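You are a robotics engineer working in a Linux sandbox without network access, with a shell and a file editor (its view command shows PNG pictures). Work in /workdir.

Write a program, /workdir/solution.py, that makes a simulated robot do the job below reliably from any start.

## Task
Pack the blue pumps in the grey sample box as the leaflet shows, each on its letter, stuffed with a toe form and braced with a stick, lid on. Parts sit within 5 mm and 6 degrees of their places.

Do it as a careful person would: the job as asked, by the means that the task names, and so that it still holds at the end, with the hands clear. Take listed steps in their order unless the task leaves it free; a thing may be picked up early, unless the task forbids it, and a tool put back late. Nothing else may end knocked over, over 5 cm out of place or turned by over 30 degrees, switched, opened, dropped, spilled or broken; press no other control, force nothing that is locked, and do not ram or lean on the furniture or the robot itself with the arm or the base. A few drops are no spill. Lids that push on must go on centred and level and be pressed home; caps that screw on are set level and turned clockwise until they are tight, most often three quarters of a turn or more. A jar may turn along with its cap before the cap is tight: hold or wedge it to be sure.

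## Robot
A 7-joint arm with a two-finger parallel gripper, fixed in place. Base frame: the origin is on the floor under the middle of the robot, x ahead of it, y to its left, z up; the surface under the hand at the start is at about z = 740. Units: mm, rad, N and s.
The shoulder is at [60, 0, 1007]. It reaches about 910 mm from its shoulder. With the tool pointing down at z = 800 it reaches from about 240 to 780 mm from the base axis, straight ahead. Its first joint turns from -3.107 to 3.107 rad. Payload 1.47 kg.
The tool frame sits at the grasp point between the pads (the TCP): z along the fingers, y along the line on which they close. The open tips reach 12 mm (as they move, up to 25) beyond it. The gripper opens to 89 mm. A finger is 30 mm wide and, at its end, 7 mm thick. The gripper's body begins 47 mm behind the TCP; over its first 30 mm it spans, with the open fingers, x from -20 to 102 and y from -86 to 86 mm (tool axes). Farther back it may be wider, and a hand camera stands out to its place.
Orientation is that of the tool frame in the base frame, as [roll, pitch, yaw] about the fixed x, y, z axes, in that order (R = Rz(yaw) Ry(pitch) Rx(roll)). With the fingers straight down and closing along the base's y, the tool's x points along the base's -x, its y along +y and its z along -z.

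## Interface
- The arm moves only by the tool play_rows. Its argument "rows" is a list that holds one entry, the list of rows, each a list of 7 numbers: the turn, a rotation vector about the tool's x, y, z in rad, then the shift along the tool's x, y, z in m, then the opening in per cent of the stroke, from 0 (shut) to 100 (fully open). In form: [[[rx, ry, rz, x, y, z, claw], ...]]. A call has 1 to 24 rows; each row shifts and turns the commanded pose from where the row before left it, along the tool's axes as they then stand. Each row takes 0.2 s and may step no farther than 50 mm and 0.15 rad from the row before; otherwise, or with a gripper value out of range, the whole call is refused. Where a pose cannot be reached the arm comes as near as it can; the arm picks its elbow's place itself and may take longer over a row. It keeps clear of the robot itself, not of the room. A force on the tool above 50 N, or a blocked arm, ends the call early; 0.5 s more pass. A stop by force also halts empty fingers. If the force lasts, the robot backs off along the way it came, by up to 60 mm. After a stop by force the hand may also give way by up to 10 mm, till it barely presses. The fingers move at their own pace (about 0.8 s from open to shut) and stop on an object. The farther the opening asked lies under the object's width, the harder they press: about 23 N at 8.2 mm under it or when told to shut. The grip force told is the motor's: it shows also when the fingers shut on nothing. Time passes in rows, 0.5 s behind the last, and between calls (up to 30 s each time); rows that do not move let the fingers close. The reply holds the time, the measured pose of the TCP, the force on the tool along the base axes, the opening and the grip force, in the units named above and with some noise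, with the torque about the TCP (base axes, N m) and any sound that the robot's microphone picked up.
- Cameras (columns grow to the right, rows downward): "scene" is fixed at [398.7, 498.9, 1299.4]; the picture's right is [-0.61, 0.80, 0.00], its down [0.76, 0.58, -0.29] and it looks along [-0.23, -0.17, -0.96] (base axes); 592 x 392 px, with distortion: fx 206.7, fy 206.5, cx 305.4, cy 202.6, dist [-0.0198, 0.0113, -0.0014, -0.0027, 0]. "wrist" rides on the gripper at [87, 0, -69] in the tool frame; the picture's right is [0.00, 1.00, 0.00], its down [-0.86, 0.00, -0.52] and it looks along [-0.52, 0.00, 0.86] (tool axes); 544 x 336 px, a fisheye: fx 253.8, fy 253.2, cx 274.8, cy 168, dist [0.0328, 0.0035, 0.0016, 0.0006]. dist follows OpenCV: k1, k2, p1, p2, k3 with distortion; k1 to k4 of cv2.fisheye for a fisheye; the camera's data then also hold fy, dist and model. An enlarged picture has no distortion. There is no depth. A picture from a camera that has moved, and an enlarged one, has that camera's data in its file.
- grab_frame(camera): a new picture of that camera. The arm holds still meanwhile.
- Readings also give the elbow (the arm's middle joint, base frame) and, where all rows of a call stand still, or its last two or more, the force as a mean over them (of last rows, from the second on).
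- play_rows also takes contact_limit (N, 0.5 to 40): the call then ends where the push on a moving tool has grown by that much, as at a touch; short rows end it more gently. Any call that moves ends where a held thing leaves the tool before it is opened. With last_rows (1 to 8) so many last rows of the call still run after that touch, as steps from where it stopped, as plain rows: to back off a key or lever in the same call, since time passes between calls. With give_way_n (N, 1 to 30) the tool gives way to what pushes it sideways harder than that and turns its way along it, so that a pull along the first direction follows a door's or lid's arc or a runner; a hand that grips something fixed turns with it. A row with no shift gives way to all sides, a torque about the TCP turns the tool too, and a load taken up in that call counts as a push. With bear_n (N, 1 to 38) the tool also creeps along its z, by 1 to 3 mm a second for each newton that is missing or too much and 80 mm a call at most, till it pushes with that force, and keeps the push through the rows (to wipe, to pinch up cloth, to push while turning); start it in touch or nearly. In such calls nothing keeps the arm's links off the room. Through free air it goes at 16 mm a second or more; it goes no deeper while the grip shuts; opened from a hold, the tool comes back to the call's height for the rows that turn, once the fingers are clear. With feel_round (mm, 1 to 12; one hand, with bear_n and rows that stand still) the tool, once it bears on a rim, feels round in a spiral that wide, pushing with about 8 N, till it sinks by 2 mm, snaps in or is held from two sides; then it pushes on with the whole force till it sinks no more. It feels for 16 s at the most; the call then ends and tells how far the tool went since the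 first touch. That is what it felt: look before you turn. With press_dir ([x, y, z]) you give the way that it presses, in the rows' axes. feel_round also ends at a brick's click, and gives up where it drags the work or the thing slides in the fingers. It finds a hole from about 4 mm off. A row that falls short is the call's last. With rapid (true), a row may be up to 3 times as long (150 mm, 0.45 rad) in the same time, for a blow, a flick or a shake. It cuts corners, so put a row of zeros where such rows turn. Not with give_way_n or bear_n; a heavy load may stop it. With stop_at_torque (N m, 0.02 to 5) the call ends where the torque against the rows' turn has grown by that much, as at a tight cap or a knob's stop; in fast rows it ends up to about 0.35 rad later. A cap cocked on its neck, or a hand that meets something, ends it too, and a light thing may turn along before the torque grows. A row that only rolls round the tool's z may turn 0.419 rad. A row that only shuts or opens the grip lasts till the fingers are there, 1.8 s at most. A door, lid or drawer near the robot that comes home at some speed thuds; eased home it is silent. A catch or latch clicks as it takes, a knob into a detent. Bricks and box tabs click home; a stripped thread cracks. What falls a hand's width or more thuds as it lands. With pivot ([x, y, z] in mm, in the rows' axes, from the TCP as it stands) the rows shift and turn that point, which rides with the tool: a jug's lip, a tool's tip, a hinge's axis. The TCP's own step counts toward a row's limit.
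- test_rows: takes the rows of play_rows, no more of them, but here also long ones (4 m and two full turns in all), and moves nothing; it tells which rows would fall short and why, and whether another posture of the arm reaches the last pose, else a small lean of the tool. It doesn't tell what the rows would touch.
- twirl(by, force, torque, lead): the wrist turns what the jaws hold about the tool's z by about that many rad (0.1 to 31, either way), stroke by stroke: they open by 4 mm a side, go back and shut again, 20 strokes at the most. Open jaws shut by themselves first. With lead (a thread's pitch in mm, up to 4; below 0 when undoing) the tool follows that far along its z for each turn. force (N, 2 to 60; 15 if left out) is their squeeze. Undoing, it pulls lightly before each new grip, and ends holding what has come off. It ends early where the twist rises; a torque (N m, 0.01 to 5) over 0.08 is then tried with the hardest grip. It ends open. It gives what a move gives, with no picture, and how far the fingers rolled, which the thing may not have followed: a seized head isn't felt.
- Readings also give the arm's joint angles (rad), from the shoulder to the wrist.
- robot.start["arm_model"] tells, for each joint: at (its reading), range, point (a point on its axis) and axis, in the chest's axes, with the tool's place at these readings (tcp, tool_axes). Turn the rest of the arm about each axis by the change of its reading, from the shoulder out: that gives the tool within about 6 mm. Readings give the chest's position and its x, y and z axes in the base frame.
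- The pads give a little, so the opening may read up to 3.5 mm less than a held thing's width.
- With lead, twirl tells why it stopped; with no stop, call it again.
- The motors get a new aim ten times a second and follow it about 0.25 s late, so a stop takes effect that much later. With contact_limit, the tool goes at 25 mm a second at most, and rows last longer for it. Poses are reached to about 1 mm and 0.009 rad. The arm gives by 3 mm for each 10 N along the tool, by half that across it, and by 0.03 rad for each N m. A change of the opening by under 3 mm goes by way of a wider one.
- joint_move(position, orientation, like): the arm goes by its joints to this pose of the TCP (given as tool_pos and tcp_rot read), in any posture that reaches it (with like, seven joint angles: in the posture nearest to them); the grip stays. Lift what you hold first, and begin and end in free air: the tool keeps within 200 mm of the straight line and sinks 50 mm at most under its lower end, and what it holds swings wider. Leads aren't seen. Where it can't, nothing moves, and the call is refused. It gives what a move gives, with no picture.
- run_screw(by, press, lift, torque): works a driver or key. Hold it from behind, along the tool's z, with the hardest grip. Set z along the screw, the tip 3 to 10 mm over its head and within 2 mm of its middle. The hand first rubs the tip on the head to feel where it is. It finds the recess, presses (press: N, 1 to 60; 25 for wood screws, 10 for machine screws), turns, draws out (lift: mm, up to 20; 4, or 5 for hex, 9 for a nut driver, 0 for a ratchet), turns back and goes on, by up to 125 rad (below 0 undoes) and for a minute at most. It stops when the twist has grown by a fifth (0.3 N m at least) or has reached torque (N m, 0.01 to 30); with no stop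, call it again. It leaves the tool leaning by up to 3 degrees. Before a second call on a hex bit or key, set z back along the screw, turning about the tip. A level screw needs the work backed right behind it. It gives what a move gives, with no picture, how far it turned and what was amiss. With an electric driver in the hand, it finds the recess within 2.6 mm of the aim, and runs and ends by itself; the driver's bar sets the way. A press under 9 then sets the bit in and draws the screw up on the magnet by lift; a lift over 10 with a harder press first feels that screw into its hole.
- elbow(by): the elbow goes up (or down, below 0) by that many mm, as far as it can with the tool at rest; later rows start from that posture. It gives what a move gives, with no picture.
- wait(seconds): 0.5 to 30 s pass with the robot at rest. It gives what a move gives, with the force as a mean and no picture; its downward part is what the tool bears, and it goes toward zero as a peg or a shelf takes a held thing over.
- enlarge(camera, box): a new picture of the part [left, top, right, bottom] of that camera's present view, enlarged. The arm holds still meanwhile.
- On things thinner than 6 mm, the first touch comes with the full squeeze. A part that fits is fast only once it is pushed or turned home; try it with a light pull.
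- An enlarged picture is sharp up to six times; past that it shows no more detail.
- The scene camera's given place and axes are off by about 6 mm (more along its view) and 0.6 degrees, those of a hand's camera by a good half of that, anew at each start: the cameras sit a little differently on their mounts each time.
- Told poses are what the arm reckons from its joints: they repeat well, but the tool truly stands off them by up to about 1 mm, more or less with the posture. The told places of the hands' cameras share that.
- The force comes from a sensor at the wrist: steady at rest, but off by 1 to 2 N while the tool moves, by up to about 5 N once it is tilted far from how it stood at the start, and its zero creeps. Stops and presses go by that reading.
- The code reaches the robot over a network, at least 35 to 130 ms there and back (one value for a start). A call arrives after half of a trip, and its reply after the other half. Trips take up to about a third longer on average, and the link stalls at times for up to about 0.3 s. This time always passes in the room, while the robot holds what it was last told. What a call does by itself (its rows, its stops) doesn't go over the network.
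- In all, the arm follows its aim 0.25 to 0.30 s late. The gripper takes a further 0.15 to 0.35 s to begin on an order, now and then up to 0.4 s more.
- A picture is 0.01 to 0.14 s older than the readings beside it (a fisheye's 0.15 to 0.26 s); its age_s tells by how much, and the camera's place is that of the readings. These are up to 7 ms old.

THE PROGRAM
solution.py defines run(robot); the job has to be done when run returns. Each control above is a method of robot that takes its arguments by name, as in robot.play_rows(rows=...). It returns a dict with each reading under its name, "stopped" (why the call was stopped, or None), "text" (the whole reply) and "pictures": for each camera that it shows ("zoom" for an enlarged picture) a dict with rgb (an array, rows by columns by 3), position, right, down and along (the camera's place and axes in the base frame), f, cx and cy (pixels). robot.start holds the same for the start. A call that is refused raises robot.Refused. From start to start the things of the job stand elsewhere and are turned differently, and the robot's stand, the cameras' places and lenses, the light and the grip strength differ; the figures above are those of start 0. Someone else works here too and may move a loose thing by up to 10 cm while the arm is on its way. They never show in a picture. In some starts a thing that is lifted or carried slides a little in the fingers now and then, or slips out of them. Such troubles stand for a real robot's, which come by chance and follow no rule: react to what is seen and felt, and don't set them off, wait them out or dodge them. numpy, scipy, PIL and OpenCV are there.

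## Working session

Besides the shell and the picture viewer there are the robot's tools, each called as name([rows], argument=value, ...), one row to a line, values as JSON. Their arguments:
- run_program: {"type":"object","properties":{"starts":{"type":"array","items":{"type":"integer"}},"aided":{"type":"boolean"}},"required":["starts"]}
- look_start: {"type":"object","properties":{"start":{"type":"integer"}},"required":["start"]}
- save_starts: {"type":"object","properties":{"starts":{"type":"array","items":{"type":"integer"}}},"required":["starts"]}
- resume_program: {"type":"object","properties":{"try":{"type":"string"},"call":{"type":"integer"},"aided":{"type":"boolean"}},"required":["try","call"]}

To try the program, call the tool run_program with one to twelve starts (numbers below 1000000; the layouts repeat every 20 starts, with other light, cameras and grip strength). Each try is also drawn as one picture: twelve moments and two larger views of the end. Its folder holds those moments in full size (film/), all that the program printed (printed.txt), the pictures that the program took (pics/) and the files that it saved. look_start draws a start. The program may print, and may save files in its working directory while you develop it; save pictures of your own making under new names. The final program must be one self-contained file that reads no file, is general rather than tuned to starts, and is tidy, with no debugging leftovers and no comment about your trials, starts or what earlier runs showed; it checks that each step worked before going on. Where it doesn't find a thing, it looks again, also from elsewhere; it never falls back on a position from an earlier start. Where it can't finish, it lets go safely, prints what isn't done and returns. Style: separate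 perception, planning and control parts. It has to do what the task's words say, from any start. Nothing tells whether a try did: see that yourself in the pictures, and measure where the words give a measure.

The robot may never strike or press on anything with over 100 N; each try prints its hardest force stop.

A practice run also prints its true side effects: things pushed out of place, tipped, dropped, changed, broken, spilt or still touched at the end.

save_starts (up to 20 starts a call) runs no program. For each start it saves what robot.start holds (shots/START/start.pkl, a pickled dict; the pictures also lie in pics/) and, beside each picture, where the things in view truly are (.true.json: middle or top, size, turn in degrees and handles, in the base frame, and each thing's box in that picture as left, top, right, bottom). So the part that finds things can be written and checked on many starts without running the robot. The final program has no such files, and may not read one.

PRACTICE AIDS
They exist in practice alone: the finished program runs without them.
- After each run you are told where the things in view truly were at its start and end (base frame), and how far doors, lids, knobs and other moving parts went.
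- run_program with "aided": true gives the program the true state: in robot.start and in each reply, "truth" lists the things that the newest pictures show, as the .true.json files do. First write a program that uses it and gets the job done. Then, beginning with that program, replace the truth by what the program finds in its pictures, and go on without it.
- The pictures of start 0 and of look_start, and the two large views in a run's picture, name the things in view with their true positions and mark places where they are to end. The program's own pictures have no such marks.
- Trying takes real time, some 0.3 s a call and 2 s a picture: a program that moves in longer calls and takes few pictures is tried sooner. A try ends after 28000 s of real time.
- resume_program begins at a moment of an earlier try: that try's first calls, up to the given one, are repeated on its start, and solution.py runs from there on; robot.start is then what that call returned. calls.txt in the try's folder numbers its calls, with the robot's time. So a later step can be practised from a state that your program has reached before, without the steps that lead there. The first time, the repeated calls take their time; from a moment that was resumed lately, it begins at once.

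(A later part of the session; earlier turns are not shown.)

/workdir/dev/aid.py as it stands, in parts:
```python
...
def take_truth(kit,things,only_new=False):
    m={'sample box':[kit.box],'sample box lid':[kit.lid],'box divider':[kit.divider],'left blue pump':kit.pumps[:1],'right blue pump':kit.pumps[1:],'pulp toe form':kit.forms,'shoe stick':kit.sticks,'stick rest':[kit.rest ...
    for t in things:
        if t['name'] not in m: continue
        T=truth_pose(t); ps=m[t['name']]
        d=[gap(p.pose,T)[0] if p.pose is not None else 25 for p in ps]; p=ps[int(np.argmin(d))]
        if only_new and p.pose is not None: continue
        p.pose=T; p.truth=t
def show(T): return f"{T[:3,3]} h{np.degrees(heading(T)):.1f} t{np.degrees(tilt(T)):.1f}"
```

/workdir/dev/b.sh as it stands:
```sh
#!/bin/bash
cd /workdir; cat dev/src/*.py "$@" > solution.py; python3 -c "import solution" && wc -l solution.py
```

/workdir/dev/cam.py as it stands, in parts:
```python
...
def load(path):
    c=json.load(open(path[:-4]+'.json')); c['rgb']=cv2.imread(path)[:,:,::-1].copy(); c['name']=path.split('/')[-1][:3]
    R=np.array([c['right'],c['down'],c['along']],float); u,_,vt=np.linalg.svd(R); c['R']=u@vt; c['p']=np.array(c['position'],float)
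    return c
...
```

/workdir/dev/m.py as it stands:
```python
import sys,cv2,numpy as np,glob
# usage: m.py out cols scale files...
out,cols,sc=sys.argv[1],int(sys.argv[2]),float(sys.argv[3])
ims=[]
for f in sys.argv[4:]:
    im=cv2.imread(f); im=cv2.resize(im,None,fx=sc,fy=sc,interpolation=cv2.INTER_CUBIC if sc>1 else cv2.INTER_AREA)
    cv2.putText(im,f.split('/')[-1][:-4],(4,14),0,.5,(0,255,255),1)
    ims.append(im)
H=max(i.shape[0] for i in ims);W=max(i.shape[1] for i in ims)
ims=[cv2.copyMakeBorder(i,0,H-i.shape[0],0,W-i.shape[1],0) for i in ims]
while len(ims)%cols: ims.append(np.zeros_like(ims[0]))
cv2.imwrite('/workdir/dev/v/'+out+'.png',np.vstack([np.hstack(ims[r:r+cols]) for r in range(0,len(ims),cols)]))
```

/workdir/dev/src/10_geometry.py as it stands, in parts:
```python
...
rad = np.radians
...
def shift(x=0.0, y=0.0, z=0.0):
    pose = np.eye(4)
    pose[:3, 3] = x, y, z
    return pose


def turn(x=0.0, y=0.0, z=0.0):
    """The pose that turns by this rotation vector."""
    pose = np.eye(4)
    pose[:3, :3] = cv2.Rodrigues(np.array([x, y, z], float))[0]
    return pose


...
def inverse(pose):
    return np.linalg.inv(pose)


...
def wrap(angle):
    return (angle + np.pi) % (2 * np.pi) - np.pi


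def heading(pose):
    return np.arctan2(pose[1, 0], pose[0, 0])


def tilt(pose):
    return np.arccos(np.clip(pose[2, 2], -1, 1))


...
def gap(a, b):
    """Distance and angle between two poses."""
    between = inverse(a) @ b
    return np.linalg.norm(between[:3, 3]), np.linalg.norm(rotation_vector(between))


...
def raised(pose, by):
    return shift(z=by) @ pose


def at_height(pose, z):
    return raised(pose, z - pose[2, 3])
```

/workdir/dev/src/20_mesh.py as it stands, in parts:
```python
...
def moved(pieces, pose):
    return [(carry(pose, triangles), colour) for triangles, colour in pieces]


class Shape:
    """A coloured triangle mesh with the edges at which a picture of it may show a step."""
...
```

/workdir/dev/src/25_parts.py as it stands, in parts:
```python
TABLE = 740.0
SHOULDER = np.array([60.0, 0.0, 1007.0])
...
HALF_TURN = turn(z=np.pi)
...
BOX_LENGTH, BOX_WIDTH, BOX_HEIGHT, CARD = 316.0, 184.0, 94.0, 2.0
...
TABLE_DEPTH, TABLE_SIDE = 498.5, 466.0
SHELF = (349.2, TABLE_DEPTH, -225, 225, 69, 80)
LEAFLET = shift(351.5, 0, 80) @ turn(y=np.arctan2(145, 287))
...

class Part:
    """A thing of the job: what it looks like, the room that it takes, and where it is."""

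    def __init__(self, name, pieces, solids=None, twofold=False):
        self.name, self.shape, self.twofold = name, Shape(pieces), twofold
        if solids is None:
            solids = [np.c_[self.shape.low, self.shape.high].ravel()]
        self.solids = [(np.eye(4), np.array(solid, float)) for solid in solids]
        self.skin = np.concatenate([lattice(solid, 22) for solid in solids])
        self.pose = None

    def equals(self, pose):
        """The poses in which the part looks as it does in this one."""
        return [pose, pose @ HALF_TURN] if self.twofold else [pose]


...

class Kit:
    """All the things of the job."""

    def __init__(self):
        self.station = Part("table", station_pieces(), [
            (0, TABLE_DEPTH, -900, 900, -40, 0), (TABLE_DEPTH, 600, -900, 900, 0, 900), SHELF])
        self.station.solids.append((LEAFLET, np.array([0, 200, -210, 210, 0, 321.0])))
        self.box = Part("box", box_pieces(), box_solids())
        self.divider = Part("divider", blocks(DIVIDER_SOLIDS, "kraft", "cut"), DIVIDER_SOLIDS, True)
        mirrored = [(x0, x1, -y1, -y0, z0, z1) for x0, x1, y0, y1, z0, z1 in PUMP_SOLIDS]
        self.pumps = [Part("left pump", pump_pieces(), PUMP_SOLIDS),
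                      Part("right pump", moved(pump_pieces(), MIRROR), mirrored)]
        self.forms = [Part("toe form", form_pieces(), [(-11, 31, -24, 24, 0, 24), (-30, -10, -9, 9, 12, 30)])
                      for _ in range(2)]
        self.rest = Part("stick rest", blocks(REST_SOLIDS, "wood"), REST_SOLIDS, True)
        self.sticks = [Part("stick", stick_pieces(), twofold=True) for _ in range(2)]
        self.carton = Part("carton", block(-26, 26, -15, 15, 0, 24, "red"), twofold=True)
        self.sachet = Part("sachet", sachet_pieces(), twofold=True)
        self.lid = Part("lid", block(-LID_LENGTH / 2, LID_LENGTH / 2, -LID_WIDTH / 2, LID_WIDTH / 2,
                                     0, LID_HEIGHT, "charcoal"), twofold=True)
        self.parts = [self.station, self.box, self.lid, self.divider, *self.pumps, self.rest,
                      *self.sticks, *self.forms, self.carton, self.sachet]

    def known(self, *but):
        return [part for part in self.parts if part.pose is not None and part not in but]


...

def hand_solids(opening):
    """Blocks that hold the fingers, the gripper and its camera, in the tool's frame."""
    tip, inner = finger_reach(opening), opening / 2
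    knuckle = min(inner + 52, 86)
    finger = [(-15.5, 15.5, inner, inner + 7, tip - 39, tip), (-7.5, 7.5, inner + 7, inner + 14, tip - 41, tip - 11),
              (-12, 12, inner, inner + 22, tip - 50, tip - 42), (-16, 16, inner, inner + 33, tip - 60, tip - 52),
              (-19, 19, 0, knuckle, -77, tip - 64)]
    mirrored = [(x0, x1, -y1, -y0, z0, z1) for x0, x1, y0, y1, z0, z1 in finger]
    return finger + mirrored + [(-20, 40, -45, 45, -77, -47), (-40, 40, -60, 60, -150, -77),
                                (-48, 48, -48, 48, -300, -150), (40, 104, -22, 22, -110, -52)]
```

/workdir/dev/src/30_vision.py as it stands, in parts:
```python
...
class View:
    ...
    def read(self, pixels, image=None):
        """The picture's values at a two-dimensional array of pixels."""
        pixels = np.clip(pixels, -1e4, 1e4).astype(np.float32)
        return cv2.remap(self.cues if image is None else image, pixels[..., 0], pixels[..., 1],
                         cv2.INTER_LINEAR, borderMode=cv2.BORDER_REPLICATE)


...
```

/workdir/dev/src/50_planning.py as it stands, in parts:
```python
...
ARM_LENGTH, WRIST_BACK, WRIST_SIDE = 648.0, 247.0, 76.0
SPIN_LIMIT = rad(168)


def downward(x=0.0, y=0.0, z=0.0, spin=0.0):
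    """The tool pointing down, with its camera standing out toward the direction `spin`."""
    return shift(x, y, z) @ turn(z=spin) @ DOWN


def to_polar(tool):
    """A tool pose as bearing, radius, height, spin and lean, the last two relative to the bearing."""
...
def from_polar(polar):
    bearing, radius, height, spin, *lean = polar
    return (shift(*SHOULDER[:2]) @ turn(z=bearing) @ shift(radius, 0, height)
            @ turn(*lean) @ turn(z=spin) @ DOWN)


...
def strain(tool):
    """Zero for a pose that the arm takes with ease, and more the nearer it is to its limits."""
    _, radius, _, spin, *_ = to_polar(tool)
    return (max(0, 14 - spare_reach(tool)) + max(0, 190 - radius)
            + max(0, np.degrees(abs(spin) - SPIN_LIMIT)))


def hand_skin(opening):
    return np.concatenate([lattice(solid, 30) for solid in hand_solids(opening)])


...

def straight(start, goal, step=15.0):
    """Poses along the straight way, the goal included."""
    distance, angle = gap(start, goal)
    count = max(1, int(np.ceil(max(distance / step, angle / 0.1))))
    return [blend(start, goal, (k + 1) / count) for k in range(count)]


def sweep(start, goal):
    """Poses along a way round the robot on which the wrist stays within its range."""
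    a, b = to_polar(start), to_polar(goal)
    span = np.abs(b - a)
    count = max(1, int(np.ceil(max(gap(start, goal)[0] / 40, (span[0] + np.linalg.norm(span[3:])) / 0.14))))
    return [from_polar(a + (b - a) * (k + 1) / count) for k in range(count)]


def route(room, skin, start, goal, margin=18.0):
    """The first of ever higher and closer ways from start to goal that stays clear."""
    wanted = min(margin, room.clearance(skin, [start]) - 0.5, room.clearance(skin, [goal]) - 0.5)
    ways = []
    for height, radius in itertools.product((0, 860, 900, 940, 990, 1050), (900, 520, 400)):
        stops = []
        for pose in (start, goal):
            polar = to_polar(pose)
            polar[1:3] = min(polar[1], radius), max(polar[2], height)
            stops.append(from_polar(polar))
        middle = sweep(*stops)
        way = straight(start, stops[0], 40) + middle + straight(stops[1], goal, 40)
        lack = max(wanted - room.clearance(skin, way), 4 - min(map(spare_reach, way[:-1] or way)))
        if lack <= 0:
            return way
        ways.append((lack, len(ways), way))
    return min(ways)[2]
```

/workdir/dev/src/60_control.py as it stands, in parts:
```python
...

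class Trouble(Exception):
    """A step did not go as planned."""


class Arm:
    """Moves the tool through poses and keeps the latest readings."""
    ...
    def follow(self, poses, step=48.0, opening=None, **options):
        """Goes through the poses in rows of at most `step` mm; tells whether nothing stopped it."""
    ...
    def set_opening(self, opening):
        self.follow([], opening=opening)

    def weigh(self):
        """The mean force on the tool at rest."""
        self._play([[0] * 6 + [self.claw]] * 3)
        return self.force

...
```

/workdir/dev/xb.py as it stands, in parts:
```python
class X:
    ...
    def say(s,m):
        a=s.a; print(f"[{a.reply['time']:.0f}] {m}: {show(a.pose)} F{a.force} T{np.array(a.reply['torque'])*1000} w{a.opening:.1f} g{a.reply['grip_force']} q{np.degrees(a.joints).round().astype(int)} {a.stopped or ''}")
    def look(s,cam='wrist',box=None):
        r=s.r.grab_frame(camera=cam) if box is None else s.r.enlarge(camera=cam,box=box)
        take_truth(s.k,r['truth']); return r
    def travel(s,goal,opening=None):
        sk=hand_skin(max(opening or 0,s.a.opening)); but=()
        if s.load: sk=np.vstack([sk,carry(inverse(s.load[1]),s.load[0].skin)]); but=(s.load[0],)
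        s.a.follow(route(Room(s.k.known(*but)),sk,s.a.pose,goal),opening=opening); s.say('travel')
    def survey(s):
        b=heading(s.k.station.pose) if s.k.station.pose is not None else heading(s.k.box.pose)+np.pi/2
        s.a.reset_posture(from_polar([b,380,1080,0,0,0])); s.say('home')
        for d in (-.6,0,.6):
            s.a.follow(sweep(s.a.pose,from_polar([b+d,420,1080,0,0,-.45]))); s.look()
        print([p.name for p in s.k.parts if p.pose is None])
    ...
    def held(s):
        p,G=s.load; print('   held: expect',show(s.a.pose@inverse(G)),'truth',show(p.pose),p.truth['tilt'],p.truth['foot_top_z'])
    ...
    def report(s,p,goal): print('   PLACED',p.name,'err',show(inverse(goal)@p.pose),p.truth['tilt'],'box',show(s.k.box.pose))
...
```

```bash
cd /workdir; cat runs/007_start16/pics/023_zoom.json; echo; python3 - <<'EOF'
import re
s=open('dev/src/25_parts.py').read()
a=s.index('class Part:'); b=s.index('class Kit:')
s=s[:a]+'''class Solids:
    """Blocks, each as the pose of its middle and its half sizes."""

    def __init__(self, frames, halves):
        self.frames, self.halves = frames, halves

    @classmethod
    def within(cls, bounds):
        """From bounds that are given as x0, x1, y0, y1, z0, z1."""
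        bounds = np.reshape(bounds, (-1, 3, 2)).astype(float)
        return cls(np.array([shift(*middle) for middle in bounds.mean(axis=2)]),
                   (bounds[..., 1] - bounds[..., 0]) / 2)

    def at(self, pose):
        return Solids(pose @ self.frames, self.halves)

    def __add__(self, other):
        return Solids(np.concatenate([self.frames, other.frames]), np.concatenate([self.halves, other.halves]))

    def lowest(self):
        return np.min(self.frames[:, 2, 3] - np.sum(np.abs(self.frames[:, 2, :3]) * self.halves, axis=1))

    def clearance(self, body, poses):
        """The least gap, by separating axes, to another set of blocks that is taken through poses."""
        moving = (np.asarray(poses)[:, None] @ body.frames).reshape(-1, 4, 4)
        sizes = np.tile(body.halves, (len(poses), 1))
        offsets = np.einsum("fij,mfi->mfj", self.frames[:, :3, :3], moving[:, None, :3, 3] - self.frames[:, :3, 3])
        rough = np.max(np.abs(offsets) - self.halves, axis=2) - np.linalg.norm(sizes, axis=1)[:, None]
        m, f = np.nonzero(rough < 40)
        t, a, b = offsets[m, f], self.halves[f], sizes[m]
        r = self.frames[f, :3, :3].transpose(0, 2, 1) @ moving[m, :3, :3]
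        s = np.abs(r)
        one, two = [1, 2, 0], [2, 0, 1]
        crossed = (np.abs(t[:, two, None] * r[:, one] - t[:, one, None] * r[:, two])
                   - a[:, one, None] * s[:, two] - a[:, two, None] * s[:, one]
                   - b[:, None, one] * s[:, :, two] - b[:, None, two] * s[:, :, one])
        crossed = np.where(s < 0.995, crossed / np.sqrt(1 - np.minimum(s, 0.995) ** 2), -np.inf)
        gaps = np.c_[np.abs(t) - a - np.einsum("nij,nj->ni", s, b),
                     np.abs(np.einsum("ni,nij->nj", t, r)) - b - np.einsum("ni,nij->nj", a, s),
                     crossed.reshape(-1, 9)]
        return gaps.max(axis=1).min(initial=40.0)


class Part:
    """A thing of the job: what it looks like, the room that it takes, and where it is."""

    def __init__(self, name, pieces, bounds=None, twofold=False):
        self.name, self.shape, self.twofold = name, Shape(pieces), twofold
        self.solids = Solids.within(np.c_[self.shape.low, self.shape.high] if bounds is None else bounds)
        self.pose = None

    def equals(self, pose):
        """The poses in which the part looks as it does in this one."""
        return [pose, pose @ HALF_TURN] if self.twofold else [pose]


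'''+s[b:]
s=s.replace("self.station.solids.append((LEAFLET, np.array([0, 200, -210, 210, 0, 321.0])))","self.station.solids += Solids.within([0, 200, -210, 210, 0, 321]).at(LEAFLET)")
s=s.replace('''    return finger + mirrored + [(-20, 40, -45, 45, -77, -47), (-40, 40, -60, 60, -150, -77),
                                (-48, 48, -48, 48, -300, -150), (40, 104, -22, 22, -110, -52)]''','''    return finger + mirrored + [(-20, 40, -45, 45, -77, -47), (-40, 40, -60, 60, -150, -77),
                                (-48, 48, -48, 48, -300, -150), (40, 104, -22, 22, -110, -52)]''').replace('def hand_solids','def hand_bounds')
s=s.replace("(0, TABLE_DEPTH, -900, 900, -40, 0), (TABLE_DEPTH, 600, -900, 900, 0, 900), SHELF])","(0, TABLE_DEPTH, -TABLE_SIDE, TABLE_SIDE, -40, 0), (TABLE_DEPTH, 600, -900, 900, 0, 900), SHELF,\n            (-160, TABLE_DEPTH, TABLE_SIDE + 10, 900, -40, 5), (-160, TABLE_DEPTH, -900, -TABLE_SIDE - 10, -40, 5)])")
open('dev/src/25_parts.py','w').write(s)
s=open('dev/src/50_planning.py').read()
a=s.index('def hand_skin'); b=s.index('def straight'); c=s.index('def route')
s=s[:a]+'''def hand(opening):
    return Solids.within(hand_bounds(opening))


def room(parts):
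    """The blocks that the hand and its load have to keep clear of."""
    solids = Solids.within([(-130, 130, -130, 130, 0, TABLE + 5), (-75, 75, -75, 75, 0, 1100)])
    return sum((part.solids.at(part.pose) for part in parts), solids.at(shift(*SHOULDER[:2])))


'''+s[b:c]+'''def route(station, body, start, goal):
    """A way between two poses high over the loose things, wherever these may have been moved."""
    fixed = room([station]) + Solids.within([-40, TABLE_DEPTH, -900, 900, 0, BOX_HEIGHT]).at(station.pose)
    wanted = min(14, fixed.clearance(body, [start, goal]) - 2)
    for rise, radius in itertools.product((0, 30, 70, 120), (900, 600, 500, 400)):
        stops = []
        for pose in (start, goal):
            polar = to_polar(pose)
            polar[1:3] = min(polar[1], radius), polar[2] + rise
            stops.append(from_polar(polar))
        way = straight(start, stops[0], 30) + sweep(*stops) + straight(stops[1], goal, 30)
        if min(map(spare_reach, way)) > 3 and fixed.clearance(body, way) >= wanted:
            return way
    raise Trouble("there is no clear way")


def way_out(obstacles, body, tool, back=16.0):
    """Poses that lead from close work up to the travelling height, and how clear they stay."""
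    first = tool @ shift(z=-back)
    height = tool[2, 3] + SAFE_HEIGHT - body.at(tool).lowest()
    options = []
    for distance, bearing in [(0, 0), *itertools.product((35, 70, 110), np.arange(8) * np.pi / 4)]:
        aside = shift(distance * np.cos(bearing), distance * np.sin(bearing)) @ first
        way = [first, aside, at_height(aside, max(height, aside[2, 3]))]
        margin = obstacles.clearance(body, straight(first, aside) + straight(aside, way[2]))
        margin = min(margin, 12 - strain(way[2]))
        if margin >= min(8, obstacles.clearance(body, [first]) - 1):
            return way, margin
        options.append((margin - distance / 30, len(options), way, margin))
    return max(options)[2:]


'''
s=s.replace("SPIN_LIMIT = rad(168)","SPIN_LIMIT = rad(168)\nSAFE_HEIGHT = TABLE + BOX_HEIGHT + 18\n\n\nclass Trouble(Exception):\n    \"\"\"A step did not go as planned.\"\"\"")
s=s.replace("max(gap(start, goal)[0] / 40,","max(gap(start, goal)[0] / 36,")
open('dev/src/50_planning.py','w').write(s)
s=open('dev/src/60_control.py').read()
s=s.replace('''class Trouble(Exception):
    """A step did not go as planned."""


''','')
open('dev/src/60_control.py','w').write(s)
s=open('dev/xb.py').read()
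a=s.index("    def travel"); b=s.index("    def survey")
s=s[:a]+'''    def body(s,opening=None):
        b=hand(max(opening or 0,s.a.opening))
        return b+s.load[0].solids.at(inverse(s.load[1])) if s.load else b
    def out(s,T,opening=None,but=()):
        return way_out(room(s.k.known(*but,*(s.load[:1] if s.load else ()))),s.body(opening),T)
    def rise(s):
        w,m=s.out(s.a.pose); s.a.follow(w[:1],step=5); s.a.follow(w[1:],step=25); s.say(f'rise {m:.1f}')
    def travel(s,goal,opening=None):
        s.a.follow(route(s.k.station,s.body(opening),s.a.pose,goal),opening=opening); s.say('travel')
    def come(s,T,opening=None,but=()):
        w,m=s.out(T,opening,but); print('   margin',m,'at',room(s.k.known(*but,*(s.load[:1] if s.load else ()))).clearance(hand(opening or s.a.opening),[T])); s.travel(w[2],opening); s.look(); return w
'''+s[b:]
s=s.replace("m={'sample","m={'sample").replace("{a.stopped or ''}","{(a.stopped or '')[:50]}")
open('dev/xb.py','w').write(s)
s=open('dev/aid.py').read()
s=s.replace("        if t['name'] not in m: continue","        if t['name'] not in m or t['name']=='leaflet' and t['size'][0]!=420: continue").replace("if only_new and p.pose is not None: continue","if only_new and p.pose is not None: continue\n        if t['name']=='leaflet' and p.pose is not None: continue")
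open('dev/aid.py','w').write(s)
EOF
cat > dev/x3.py <<'EOF'
def run(robot):
    x=X(robot); k=x.k; a=x.a; a.set_opening(88); x.survey()
    k.forms.sort(key=lambda f:gap(f.pose,k.pumps[0].pose)[0]+abs(wrap(heading(f.pose)-heading(k.pumps[0].pose)))*100)
    for p,f,st in zip(k.pumps,k.forms,k.sticks):
        st.pose=min(st.equals(st.pose),key=lambda T:T[1,0])
        G=downward(24,0,24.7-5,0)
        st.pose=min((st.pose@turn(x=rad(v)) for v in range(-30,31,5)),key=lambda T:strain(T@G)+tilt(T)); T=st.pose@G
        w=x.come(T,20,(st,)); a.follow(w[1::-1],step=25); a.follow([T],step=4,contact_limit=4); x.say('down')
        a.set_opening(0); x.load=(st,G); x.rise(); x.look(); x.held()
        goal=f.pose@shift(-13.5,0,20.5)@turn(y=rad(9))@shift(-75,0,0)@turn(x=rad(10))
        T=goal@G; x.travel(raised(T,85)); x.look(); x.held()
        a.follow([raised(T,16)],step=5,contact_limit=3); x.say('near'); x.look(); x.held()
        a.follow([raised(T,0)],step=2,contact_limit=2); x.say('set'); x.look()
        a.set_opening(14); x.load=None; a.follow([a.pose@shift(z=-20)],step=5); a.follow([raised(a.pose,70)]); x.look(); x.report(st,goal); print(st.truth, show(inverse(p.pose)@st.pose),show(inverse(p.pose)@f.pose))
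    # lid: drag by pressing on its top
    L=k.lid; L.pose=min(L.equals(L.pose),key=lambda T:abs(heading(T)))
    T=L.pose@downward(0,0,32+24.9,0); x.travel(at_height(T,890),24); x.look()
    a.follow([raised(T,8)]); a.follow([raised(T,-3)],step=2,contact_limit=3); x.say('touch')
    goal=shift(298.5-45+162.5,L.pose[1,3]+10,740)@downward(0,0,0,0); goal[2,3]=a.pose[2,3]
    a.follow([goal],step=6,bear_n=4); x.say('dragged'); a.follow([raised(a.pose,150)]); x.look(); print('lid',show(L.pose))
    if L.pose[0,3]>430: return
    # side grip
    G=shift(-162.5+2,0,16)@turn(y=np.pi/2)@turn(z=np.pi/2)
    T=L.pose@G
    x.travel(raised(T@shift(z=-50),190),50); x.look(); a.follow([T@shift(z=-50)],step=25); x.say('low'); x.look(); x.look('scene')
    a.follow([T],step=4,contact_limit=8); x.say('in'); a.set_opening(0); x.say('shut'); x.load=(L,inverse(L.pose)@a.pose)
    a.follow([raised(a.pose,20)],step=4); a.weigh(); x.say('lift'); x.look(); x.held()
    a.follow([raised(a.pose,130)],step=20); a.weigh(); x.say('lift'); x.look(); x.held()
EOF
dev/b.sh dev/aid.py dev/xb.py dev/x3.py
```

```text
{"position": [533.7, 373.1, 1083.2], "right": [0.5027, 0.8645, -0.0013], "down": [0.6663, -0.3865, 0.6377], "along": [0.5508, -0.3214, -0.7703], "f": 466.9, "cx": 271.3, "cy": 300.6, "age_s": 0.2}
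877 solution.py
```

resume_program(try="runs/009_start16", call=109, aided=true)

```text
start 16: the program ran to its end; ended at 272 s after 65 calls; force stops 0; side effects: bp lid is still touched; picture: runs/011_start16/film.png
truly, at the start (base frame, mm): sample box middle [505.0, 15.0, 787.0], turned -90.0 degrees; sample box lid middle [486.0, 314.0, 756.0], turned -6.0 degrees; box divider middle [361.0, 6.0, 775.0], turned -89.0 degrees; left blue pump middle [468.0, -314.0, 781.0], turned -180.0 degrees; pulp toe form middle [575.0, -245.0, 755.0], turned -170.0 degrees; shoe stick middle [666.0, -283.0, 759.0], turned 161.0 degrees; right blue pump middle [379.0, -314.0, 781.0], turned -180.0 degrees; pulp toe form middle [562.0, -329.0, 755.0], turned -180.0 degrees; shoe stick middle [706.0, -297.0, 759.0], turned 161.0 degrees; drying sachet middle [550.0, -403.0, 748.0], turned -69.0 degrees; heel tip carton middle [744.0, 319.0, 752.0], turned 160.0 degrees; leaflet middle [722.0, 0.0, 963.0], turned -90.0 degrees; stick rest middle [685.0, -290.0, 750.0], turned -109.0 degrees
truly, at the end (base frame, mm): sample box middle [506.0, 15.0, 787.0], turned -90.0 degrees; sample box lid middle [422.0, 323.0, 902.0], turned -5.0 degrees; box divider middle [506.0, 38.0, 777.0], turned -90.0 degrees; left blue pump middle [544.0, 38.0, 783.0], turned -180.0 degrees; pulp toe form middle [545.0, -13.0, 763.0], turned -178.0 degrees; shoe stick middle [543.0, 78.0, 781.0], turned -178.0 degrees; right blue pump middle [456.0, 37.0, 783.0], turned 1.0 degrees; pulp toe form middle [457.0, 88.0, 763.0], turned 4.0 degrees; shoe stick middle [464.0, 0.0, 781.0], turned 6.0 degrees; drying sachet middle [550.0, -403.0, 748.0], turned -69.0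 degrees; heel tip carton middle [744.0, 319.0, 752.0], turned 160.0 degrees; size label middle [352.0, 650.0, 815.0], turned -90.0 degrees; label feeder middle [389.0, 650.0, 777.0], turned -90.0 degrees
truly, parts that move: pink shoebox right inner wall turns from 90 (shut) to 0 (open) degrees: 0 at the start, 0 to 0 on the way, 0 at the end
0. ] T[-10. -30.   0.] w6.8 g28.0 q[-23  50 -13  61  12  66  74] 
   held: expect [ 679.  -321.7  858.3] h-108.7 t4.9 truth [ 679. -321.  859.] h-109.0 t0.0 12 [855.0, 863.0]
[229] travel: [465.6  28.2 878.9] h93.7 t166.2 F[-0.4  0.  -0.2] T[  0. -40.  10.] w6.8 g27.4 q[ -7   3  15 127 -10  61 -79] 
   held: expect [463.8   1.2 863.6] h93.7 t13.8 truth [ 679. -321.  859.] h-109.0 t0.0 12 [855.0, 863.0]
[233] near: [464.9  27.  811.6] h94.1 t166.9 F[-0.4  0.  -0.1] T[-10. -40.  20.] w6.8 g27.5 q[ -7  10  14 132 -14  50 -76] 
   held: expect [463.5   0.2 796.1] h94.1 t13.1 truth [ 679. -321.  859.] h-109.0 t0.0 12 [855.0, 863.0]
[235] set: [465.2  27.3 795.9] h94.2 t166.5 F[-0.4  0.3  0.2] T[-60. -40.  20.] w6.8 g27.5 q[ -6  13  14 131 -15  48 -75] stopped in row 10: the force on the tool changed b
   PLACED stick err [-344.2 -185.5   58.9] h158.4 t13.4 12 box [506.  15. 740.] h-90.0 t0.0
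{'name': 'shoe stick', 'centre': [679.0, -321.0, 859.0], 'size': [7.0, 150.0, 7.0], 'yaw': 161.0, 'tilt': 12, 'foot_top_z': [855.0, 863.0]} [-361.8 -211.7  116.5] h160.0 t0.0 [51.   3.1  5. ] h3.0 t0.0
[245] travel: [486.3 313.8 889.4] h-6.0 t179.7 F[-0.5 -0.1 -0.4] T[ 10. -60.  10.] w23.9 g0.0 q[ 19  17  19 110  -6  55  47] 
[248] touch: [485.9 313.7 797.4] h-5.9 t179.7 F[-0.8 -0.5  0.7] T[ 30. -50.  10.] w23.9 g0.1 q[ 21  25  17 114 -11  41  50] stopped in row 7: the force on the tool changed by
[251] dragged: [417.2 324.5 797.1] h0.0 t179.4 F[1.6 0.  4.9] T[-50. -40.  10.] w23.9 g0.7 q[ 23  18  20 126 -10  37  50] 
lid [422. 323. 740.] h-5.0 t0.0
[257] travel: [212.3 341.7 947.1] h85.1 t90.0 F[-0.4 -0.3 -0.6] T[-20. -70.  50.] w50.2 g0.1 q[ 55  21  53 139 -78 114  67] 
[260] low: [212.  341.7 755.5] h85.0 t89.9 F[-0.2  0.  -0.7] T[-20. -80.  10.] w50.2 g0.1 q[ 69  58  35 124 -87 119  89] 
[263] in: [262.  336.9 755.7] h85.0 t90.0 F[-0.6 -0.4 -1. ] T[ -30. -130.   70.] w50.2 g0.1 q[ 64  55  32 128 -93 116  88] 
[265] shut: [263.5 337.  756.1] h85.0 t89.8 F[-0.5  0.3  0.9] T[-110. -230.  -10.] w31.5 g27.8 q[ 64  55  32 128 -93 116  87] 
[268] lift: [262.9 336.8 775. ] h85.0 t90.3 F[-0.8  0.1 -1.8] T[-10.  10.  10.] w31.2 g28.0 q[ 63  51  33 130 -92 115  86] 
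   held: expect [421.3 322.9 757.5] h-5.0 t0.5 truth [422. 323. 756.] h-5.0 t0.0 1 [752.0, 791.0]
[271] lift: [263.2 337.1 905.6] h85.0 t90.3 F[-0.2  0.  -1.7] T[-20.  30.   0.] w31.2 g28.0 q[ 55  24  43 141 -85 109  72] 
   held: expect [421.6 323.2 888.1] h-5.0 t0.5 truth [422. 323. 886.] h-5.0 t0.0 1 [882.0, 922.0]
```

```bash
cd /workdir; cut -c1-200 $(ls -d runs/* | tail -1)/printed.txt | head -26
```

```text
[176] home: [ 439.6    0.4 1079.7] h0.1 t179.9 F[-0.5  0.  -0.2] T[-10. -60.  10.] w87.8 g0.1 q[  1 -19   0 118   0  81   0] 
[]
   margin 12 at 5.932835094509208
[189] travel: [ 659.7 -304.   862.3] h-108.7 t179.8 F[-0.9  0.  -0.4] T[   0. -110.    0.] w20.5 g0.1 q[-20  48 -11  65   9  68  78] 
[192] down: [ 658.1 -306.5  779.6] h-108.9 t179.9 F[-0.5 -0.2 -0.1] T[ 30. -60.   0.] w20.5 g0.1 q[-20  53 -11  69  10  58  77] 
[197] rise 11.3: [ 633.1 -331.4  876.4] h-108.9 t179.9 F[-0.5 -0.2 -0.3] T[ 30. -70.  10.] w6.8 g28.0 q[-22  44 -12  69   9  68  74] 
   held: expect [ 640.8 -308.6  856.7] h-108.9 t0.1 truth [ 641. -308.  856.] h-109.0 t0.0 9 [852.0, 861.0]
[201] travel: [539.2  49.2 880.4] h-88.1 t166.5 F[-0.5  0.  -0.6] T[  0. -70. -20.] w6.8 g27.9 q[  2   3   1 132  15  35  81] 
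   held: expect [541.8  76.  865. ] h-88.1 t13.5 truth [542.  76. 865.] h-88.0 t0.0 9 [850.0, 880.0]
[204] near: [539.9  49.  830.8] h-88.1 t166.6 F[-0.3 -0.1 -0.4] T[ 10. -40.   0.] w6.8 g27.9 q[  2   9   2 134  18  28  78] stopped in row 12: the force on the tool changed b
   held: expect [542.4  75.8 815.4] h-88.1 t13.4 truth [542.  76. 816.] h-88.0 t0.0 10 [799.0, 833.0]
[205] set: [540.6  49.2 828.2] h-88.1 t166.5 F[-0.3  0.  -0.3] T[-10. -30. -10.] w6.8 g27.8 q[  2  10   2 134  18  27  77] stopped in row 3: the force on the tool changed by
   PLACED stick err [-2.6  1.3  0.7] h1.6 t13.4 14 box [506.  15. 740.] h-90.0 t0.0
{'name': 'shoe stick', 'centre': [543.0, 78.0, 781.0], 'size': [7.0, 150.0, 7.0], 'yaw': -178.0, 'tilt': 14, 'foot_top_z': [763.0, 799.0]} [-40.   -6.   38.5] h2.0 t0.0 [51. -4.  5.] h2.0 t0.0
   margin 12 at 5.718301214405116
[213] travel: [ 697.6 -317.8  876.9] h-108.7 t175.4 F[-0.3 -0.2 -0.1] T[ 10. -30.  10.] w20.1 g0.0 q[-21  54 -12  53  11  69  78] 
[216] down: [ 695.7 -319.2  778.6] h-108.7 t175.1 F[-0.4  0.   0. ] T[  0. -40.  10.] w20.1 g0.0 q[-20  59 -12  60  12  57  76] 
[221] rise 12.0: [ 669.7 -343.9  877.9] h-108.7 t175.1 F[-0.3  0.   0. ] T[-10. -30.   0.] w6.8 g28.0 q[-23  50 -13  61  12  66  74] 
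   held: expect [ 679.  -321.7  858.3] h-108.7 t4.9 truth [ 679. -321.  859.] h-109.0 t0.0 12 [855.0, 863.0]
[229] travel: [465.6  28.2 878.9] h93.7 t166.2 F[-0.4  0.  -0.2] T[  0. -40.  10.] w6.8 g27.4 q[ -7   3  15 127 -10  61 -79] 
   held: expect [463.8   1.2 863.6] h93.7 t13.8 truth [ 679. -321.  859.] h-109.0 t0.0 12 [855.0, 863.0]
[233] near: [464.9  27.  811.6] h94.1 t166.9 F[-0.4  0.  -0.1] T[-10. -40.  20.] w6.8 g27.5 q[ -7  10  14 132 -14  50 -76] 
   held: expect [463.5   0.2 796.1] h94.1 t13.1 truth [ 679. -321.  859.] h-109.0 t0.0 12 [855.0, 863.0]
[235] set: [465.2  27.3 795.9] h94.2 t166.5 F[-0.4  0.3  0.2] T[-60. -40.  20.] w6.8 g27.5 q[ -6  13  14 131 -15  48 -75] stopped in row 10: the force on the tool changed b
   PLACED stick err [-344.2 -185.5   58.9] h158.4 t13.4 12 box [506.  15. 740.] h-90.0 t0.0
{'name': 'shoe stick', 'centre': [679.0, -321.0, 859.0], 'size': [7.0, 150.0, 7.0], 'yaw': 161.0, 'tilt': 12, 'foot_top_z': [855.0, 863.0]} [-361.8 -211.7  116.5] h160.0 t0.0 [51.   3.1  5. ] h3.0 t0.
```

```bash
cd /workdir; tail -3 runs/011_start16/calls.txt
cat > dev/x4.py <<'EOF'
def run(robot):
    x=X(robot); k=x.k; a=x.a; a.claw=0
    k.station.pose=shift(298.5,0,740); k.box.pose=shift(505.6,15,740)@turn(z=rad(-90))
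    L=k.lid; L.pose=shift(422,323,887.5)@turn(z=rad(-5))@turn(y=rad(.8)); G=inverse(L.pose)@a.pose; x.load=(L,G)
    def lid(tiltd,dx,dz,dy=0): return k.box.pose@shift(-160.5+dx,dy,94+dz)@turn(y=rad(tiltd))@shift(160.5)@G
    x.travel(lid(0,4,70)); x.look(); x.look('scene')
    a.follow([lid(7.5,4,58)],step=10); x.look(); 
    a.follow([lid(7.5,4,18)],step=3,contact_limit=3); x.say('down'); x.look(); x.look('scene')
    a.follow([lid(7.5,2,18)]); a.set_opening(37); x.say('open')
    a.follow([a.pose@shift(z=-45)],step=4); x.say('out'); x.look(); print(show(inverse(k.box.pose)@L.pose),L.truth); x.look('scene'); x.load=None
    a.follow([raised(a.pose,110)],step=30); x.travel(k.box.pose@downward(0,0,190,np.pi/2),24); x.look(); print(show(inverse(k.box.pose)@L.pose),L.truth)
    T=k.box.pose@downward(0,0,96+24.9,np.pi/2); a.follow([raised(T,12)]); a.follow([raised(T,-3)],step=2,contact_limit=3); x.say('touch')
    a.follow([raised(a.pose,-6)],step=1,contact_limit=15); x.say('press'); a.follow([raised(a.pose,150)]); x.look(); print(show(inverse(k.box.pose)@L.pose),L.truth)
EOF
dev/b.sh dev/aid.py dev/xb.py dev/x4.py
```

```text
172 270.2 s play_rows
173 271.4 s play_rows
174 271.5 s grab_frame
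862 solution.py
```

resume_program(try="runs/011_start16", call=174, aided=true)

```text
start 16: the program ran to its end; ended at 299 s after 21 calls; force stops 0; side effects: none; picture: runs/012_start16/film.png
truly, at the start (base frame, mm): sample box middle [505.0, 15.0, 787.0], turned -90.0 degrees; sample box lid middle [486.0, 314.0, 756.0], turned -6.0 degrees; box divider middle [361.0, 6.0, 775.0], turned -89.0 degrees; left blue pump middle [468.0, -314.0, 781.0], turned -180.0 degrees; pulp toe form middle [575.0, -245.0, 755.0], turned -170.0 degrees; shoe stick middle [666.0, -283.0, 759.0], turned 161.0 degrees; right blue pump middle [379.0, -314.0, 781.0], turned -180.0 degrees; pulp toe form middle [562.0, -329.0, 755.0], turned -180.0 degrees; shoe stick middle [706.0, -297.0, 759.0], turned 161.0 degrees; drying sachet middle [550.0, -403.0, 748.0], turned -69.0 degrees; heel tip carton middle [744.0, 319.0, 752.0], turned 160.0 degrees; leaflet middle [722.0, 0.0, 963.0], turned -90.0 degrees; stick rest middle [685.0, -290.0, 750.0], turned -109.0 degrees
truly, at the end (base frame, mm): sample box middle [505.0, 76.0, 787.0], turned -89.0 degrees; sample box lid middle [507.0, 3.0, 831.0], turned -90.0 degrees; box divider middle [505.0, 98.0, 777.0], turned -89.0 degrees; left blue pump middle [544.0, 98.0, 783.0], turned -179.0 degrees; shoe stick middle [542.0, 137.0, 781.0], turned -177.0 degrees; right blue pump middle [456.0, 96.0, 783.0], turned 2.0 degrees; drying sachet middle [550.0, -403.0, 748.0], turned -69.0 degrees; heel tip carton middle [744.0, 319.0, 752.0], turned 160.0 degrees; leaflet middle [722.0, 0.0, 963.0], turned -90.0 degrees
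truly, parts that move: pink shoebox right inner wall turns from 90 (shut) to 0 (open) degrees: 0 at the start, 0 to 0 on the way, 0 at the end
[277] travel: [506.4 171.6 919.1] h-0.2 t89.2 F[-0.4  0.2 -1.3] T[70. 20. 60.] w31.5 g28.3 q[ 37  55  15  75 -64 131  54] 
[282] down: [508.  169.1 868.4] h-0.4 t96.7 F[-0.4  0.2 -1. ] T[110.   0.  70.] w31.5 g27.7 q[ 34  56  17  76 -60 123  59] 
[284] open: [508.1 171.5 866.4] h-0.4 t96.8 F[0.  0.4 1.8] T[-80.   0.  50.] w36.5 g0.0 q[ 35  57  16  76 -60 124  59] 
[287] out: [508.  215.3 871.1] h-0.4 t96.7 F[-0.2 -2.  -0.9] T[-60.   0.  70.] w36.9 g0.1 q[ 40  63  15  63 -60 129  55] 
[ 1.  2. 87.] h0.0 t0.0 {'name': 'sample box lid', 'centre': [507.0, 35.0, 843.0], 'size': [325.0, 193.0, 32.0], 'yaw': -90.0, 'tilt': 8, 'foot_top_z': [804.0, 882.0]}
[293] travel: [505.   35.6 930.4] h0.2 t179.8 F[-0.6  0.2 -0.4] T[-40. -70.   0.] w23.9 g0.1 q[-14  -2  18 125   1  57   4] 
[74.  -0.3 75. ] h-1.0 t0.0 {'name': 'sample box lid', 'centre': [506.0, 2.0, 831.0], 'size': [325.0, 193.0, 32.0], 'yaw': -90.0, 'tilt': 7, 'foot_top_z': [795.0, 866.0]}
[295] touch: [507.   77.6 879.5] h1.2 t179.6 F[-1.6 -0.3  3.3] T[-10.   0.   0.] w24.3 g0.1 q[-10   3  20 129  -2  48  10] stopped in row 3: the force on the tool changed by
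[297] press: [507.4  77.5 878.7] h0.8 t179.9 F[-4.1  0.2 11.6] T[-40.  40.  10.] w24.7 g1.4 q[-10   4  20 128  -2  48  10] 
[73.   0.7 75. ] h-1.0 t0.0 {'name': 'sample box lid', 'centre': [507.0, 3.0, 831.0], 'size': [325.0, 193.0, 32.0], 'yaw': -90.0, 'tilt': 7, 'foot_top_z': [795.0, 866.0]}
```

```bash
cd /workdir; python3 - <<'EOF'
s=open('dev/x4.py').read()
s=s.replace("lid(7.5,4,58)","lid(8,4,62)").replace("lid(7.5,4,18)","lid(8,4,21)").replace("a.follow([lid(7.5,2,18)]); a.set_opening(37)","a.follow([lid(8,2,21)@shift(y=4)],opening=42)").replace("shift(z=-45)],step=4","shift(z=-60)],step=6")
open('dev/x4.py','w').write(s)
EOF
dev/b.sh dev/aid.py dev/xb.py dev/x4.py
```

```text
862 solution.py
```

resume_program(try="runs/011_start16", call=174, aided=true)

```text
start 16: the program ran to its end; ended at 299 s after 20 calls; force stops 0; side effects: none; picture: runs/013_start16/film.png
truly, at the start (base frame, mm): sample box middle [505.0, 15.0, 787.0], turned -90.0 degrees; sample box lid middle [486.0, 314.0, 756.0], turned -6.0 degrees; box divider middle [361.0, 6.0, 775.0], turned -89.0 degrees; left blue pump middle [468.0, -314.0, 781.0], turned -180.0 degrees; pulp toe form middle [575.0, -245.0, 755.0], turned -170.0 degrees; shoe stick middle [666.0, -283.0, 759.0], turned 161.0 degrees; right blue pump middle [379.0, -314.0, 781.0], turned -180.0 degrees; pulp toe form middle [562.0, -329.0, 755.0], turned -180.0 degrees; shoe stick middle [706.0, -297.0, 759.0], turned 161.0 degrees; drying sachet middle [550.0, -403.0, 748.0], turned -69.0 degrees; heel tip carton middle [744.0, 319.0, 752.0], turned 160.0 degrees; leaflet middle [722.0, 0.0, 963.0], turned -90.0 degrees; stick rest middle [685.0, -290.0, 750.0], turned -109.0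 degrees
truly, at the end (base frame, mm): sample box middle [506.0, 28.0, 787.0], turned -90.0 degrees; sample box lid middle [506.0, 27.0, 820.0], turned -90.0 degrees; drying sachet middle [550.0, -403.0, 748.0], turned -69.0 degrees; leaflet middle [722.0, 0.0, 963.0], turned -90.0 degrees; stick rest middle [685.0, -290.0, 750.0], turned -109.0 degrees
[276] travel: [506.7 172.  919.7] h-0.3 t89.3 F[-0.3  0.4 -0.9] T[120.  10.  50.] w31.5 g27.6 q[ 37  55  15  75 -64 131  54] 
[282] down: [507.8 169.6 869.7] h-0.2 t97.1 F[-0.7  0.3 -1. ] T[100.   0.  80.] w31.5 g28.4 q[ 34  56  16  77 -60 123  59] 
[283] open: [507.6 170.8 873.2] h-0.7 t97.1 F[-0.3  0.3 -0.7] T[-60.  10.  50.] w42.2 g0.2 q[ 35  56  16  76 -59 124  59] 
[286] out: [508.4 230.  881. ] h-0.7 t97.1 F[-0.3 -0.1 -0.3] T[-40.  10.  40.] w41.4 g0.1 q[ 42  65  14  58 -60 131  52] 
[ 1.  0. 64.] h0.0 t0.0 {'name': 'sample box lid', 'centre': [506.0, 27.0, 820.0], 'size': [325.0, 193.0, 32.0], 'yaw': -90.0, 'tilt': 0, 'foot_top_z': [804.0, 836.0]}
[292] travel: [505.2  28.1 930. ] h0.2 t179.9 F[-0.4  0.2 -0.2] T[-30. -40.   0.] w23.6 g0.0 q[-17  -2  21 126   1  56   3] 
[ 1.  0. 64.] h0.0 t0.0 {'name': 'sample box lid', 'centre': [506.0, 27.0, 820.0], 'size': [325.0, 193.0, 32.0], 'yaw': -90.0, 'tilt': 0, 'foot_top_z': [804.0, 836.0]}
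[295] touch: [506.4  28.  861.8] h0.2 t179.9 F[-0.9  0.3  0.7] T[-50. -40.  10.] w23.6 g0.0 q[-17   4  20 131  -2  45   5] stopped in row 8: the force on the tool changed by
[297] press: [506.5  27.8 861.1] h0.2 t179.8 F[-4.7  0.2 10.2] T[-60.  60.   0.] w23.9 g0.1 q[-17   5  20 131  -2  45   5] 
[ 1.  0. 64.] h0.0 t0.0 {'name': 'sample box lid', 'centre': [506.0, 27.0, 820.0], 'size': [325.0, 193.0, 32.0], 'yaw': -90.0, 'tilt': 0, 'foot_top_z': [804.0, 836.0]}
```

```bash
cd /workdir; R=$(ls -d runs/* | tail -1); python3 dev/m.py a 3 0.85 $(ls $R/pics/*.png | tail -9)
```

```text
(no output)
```

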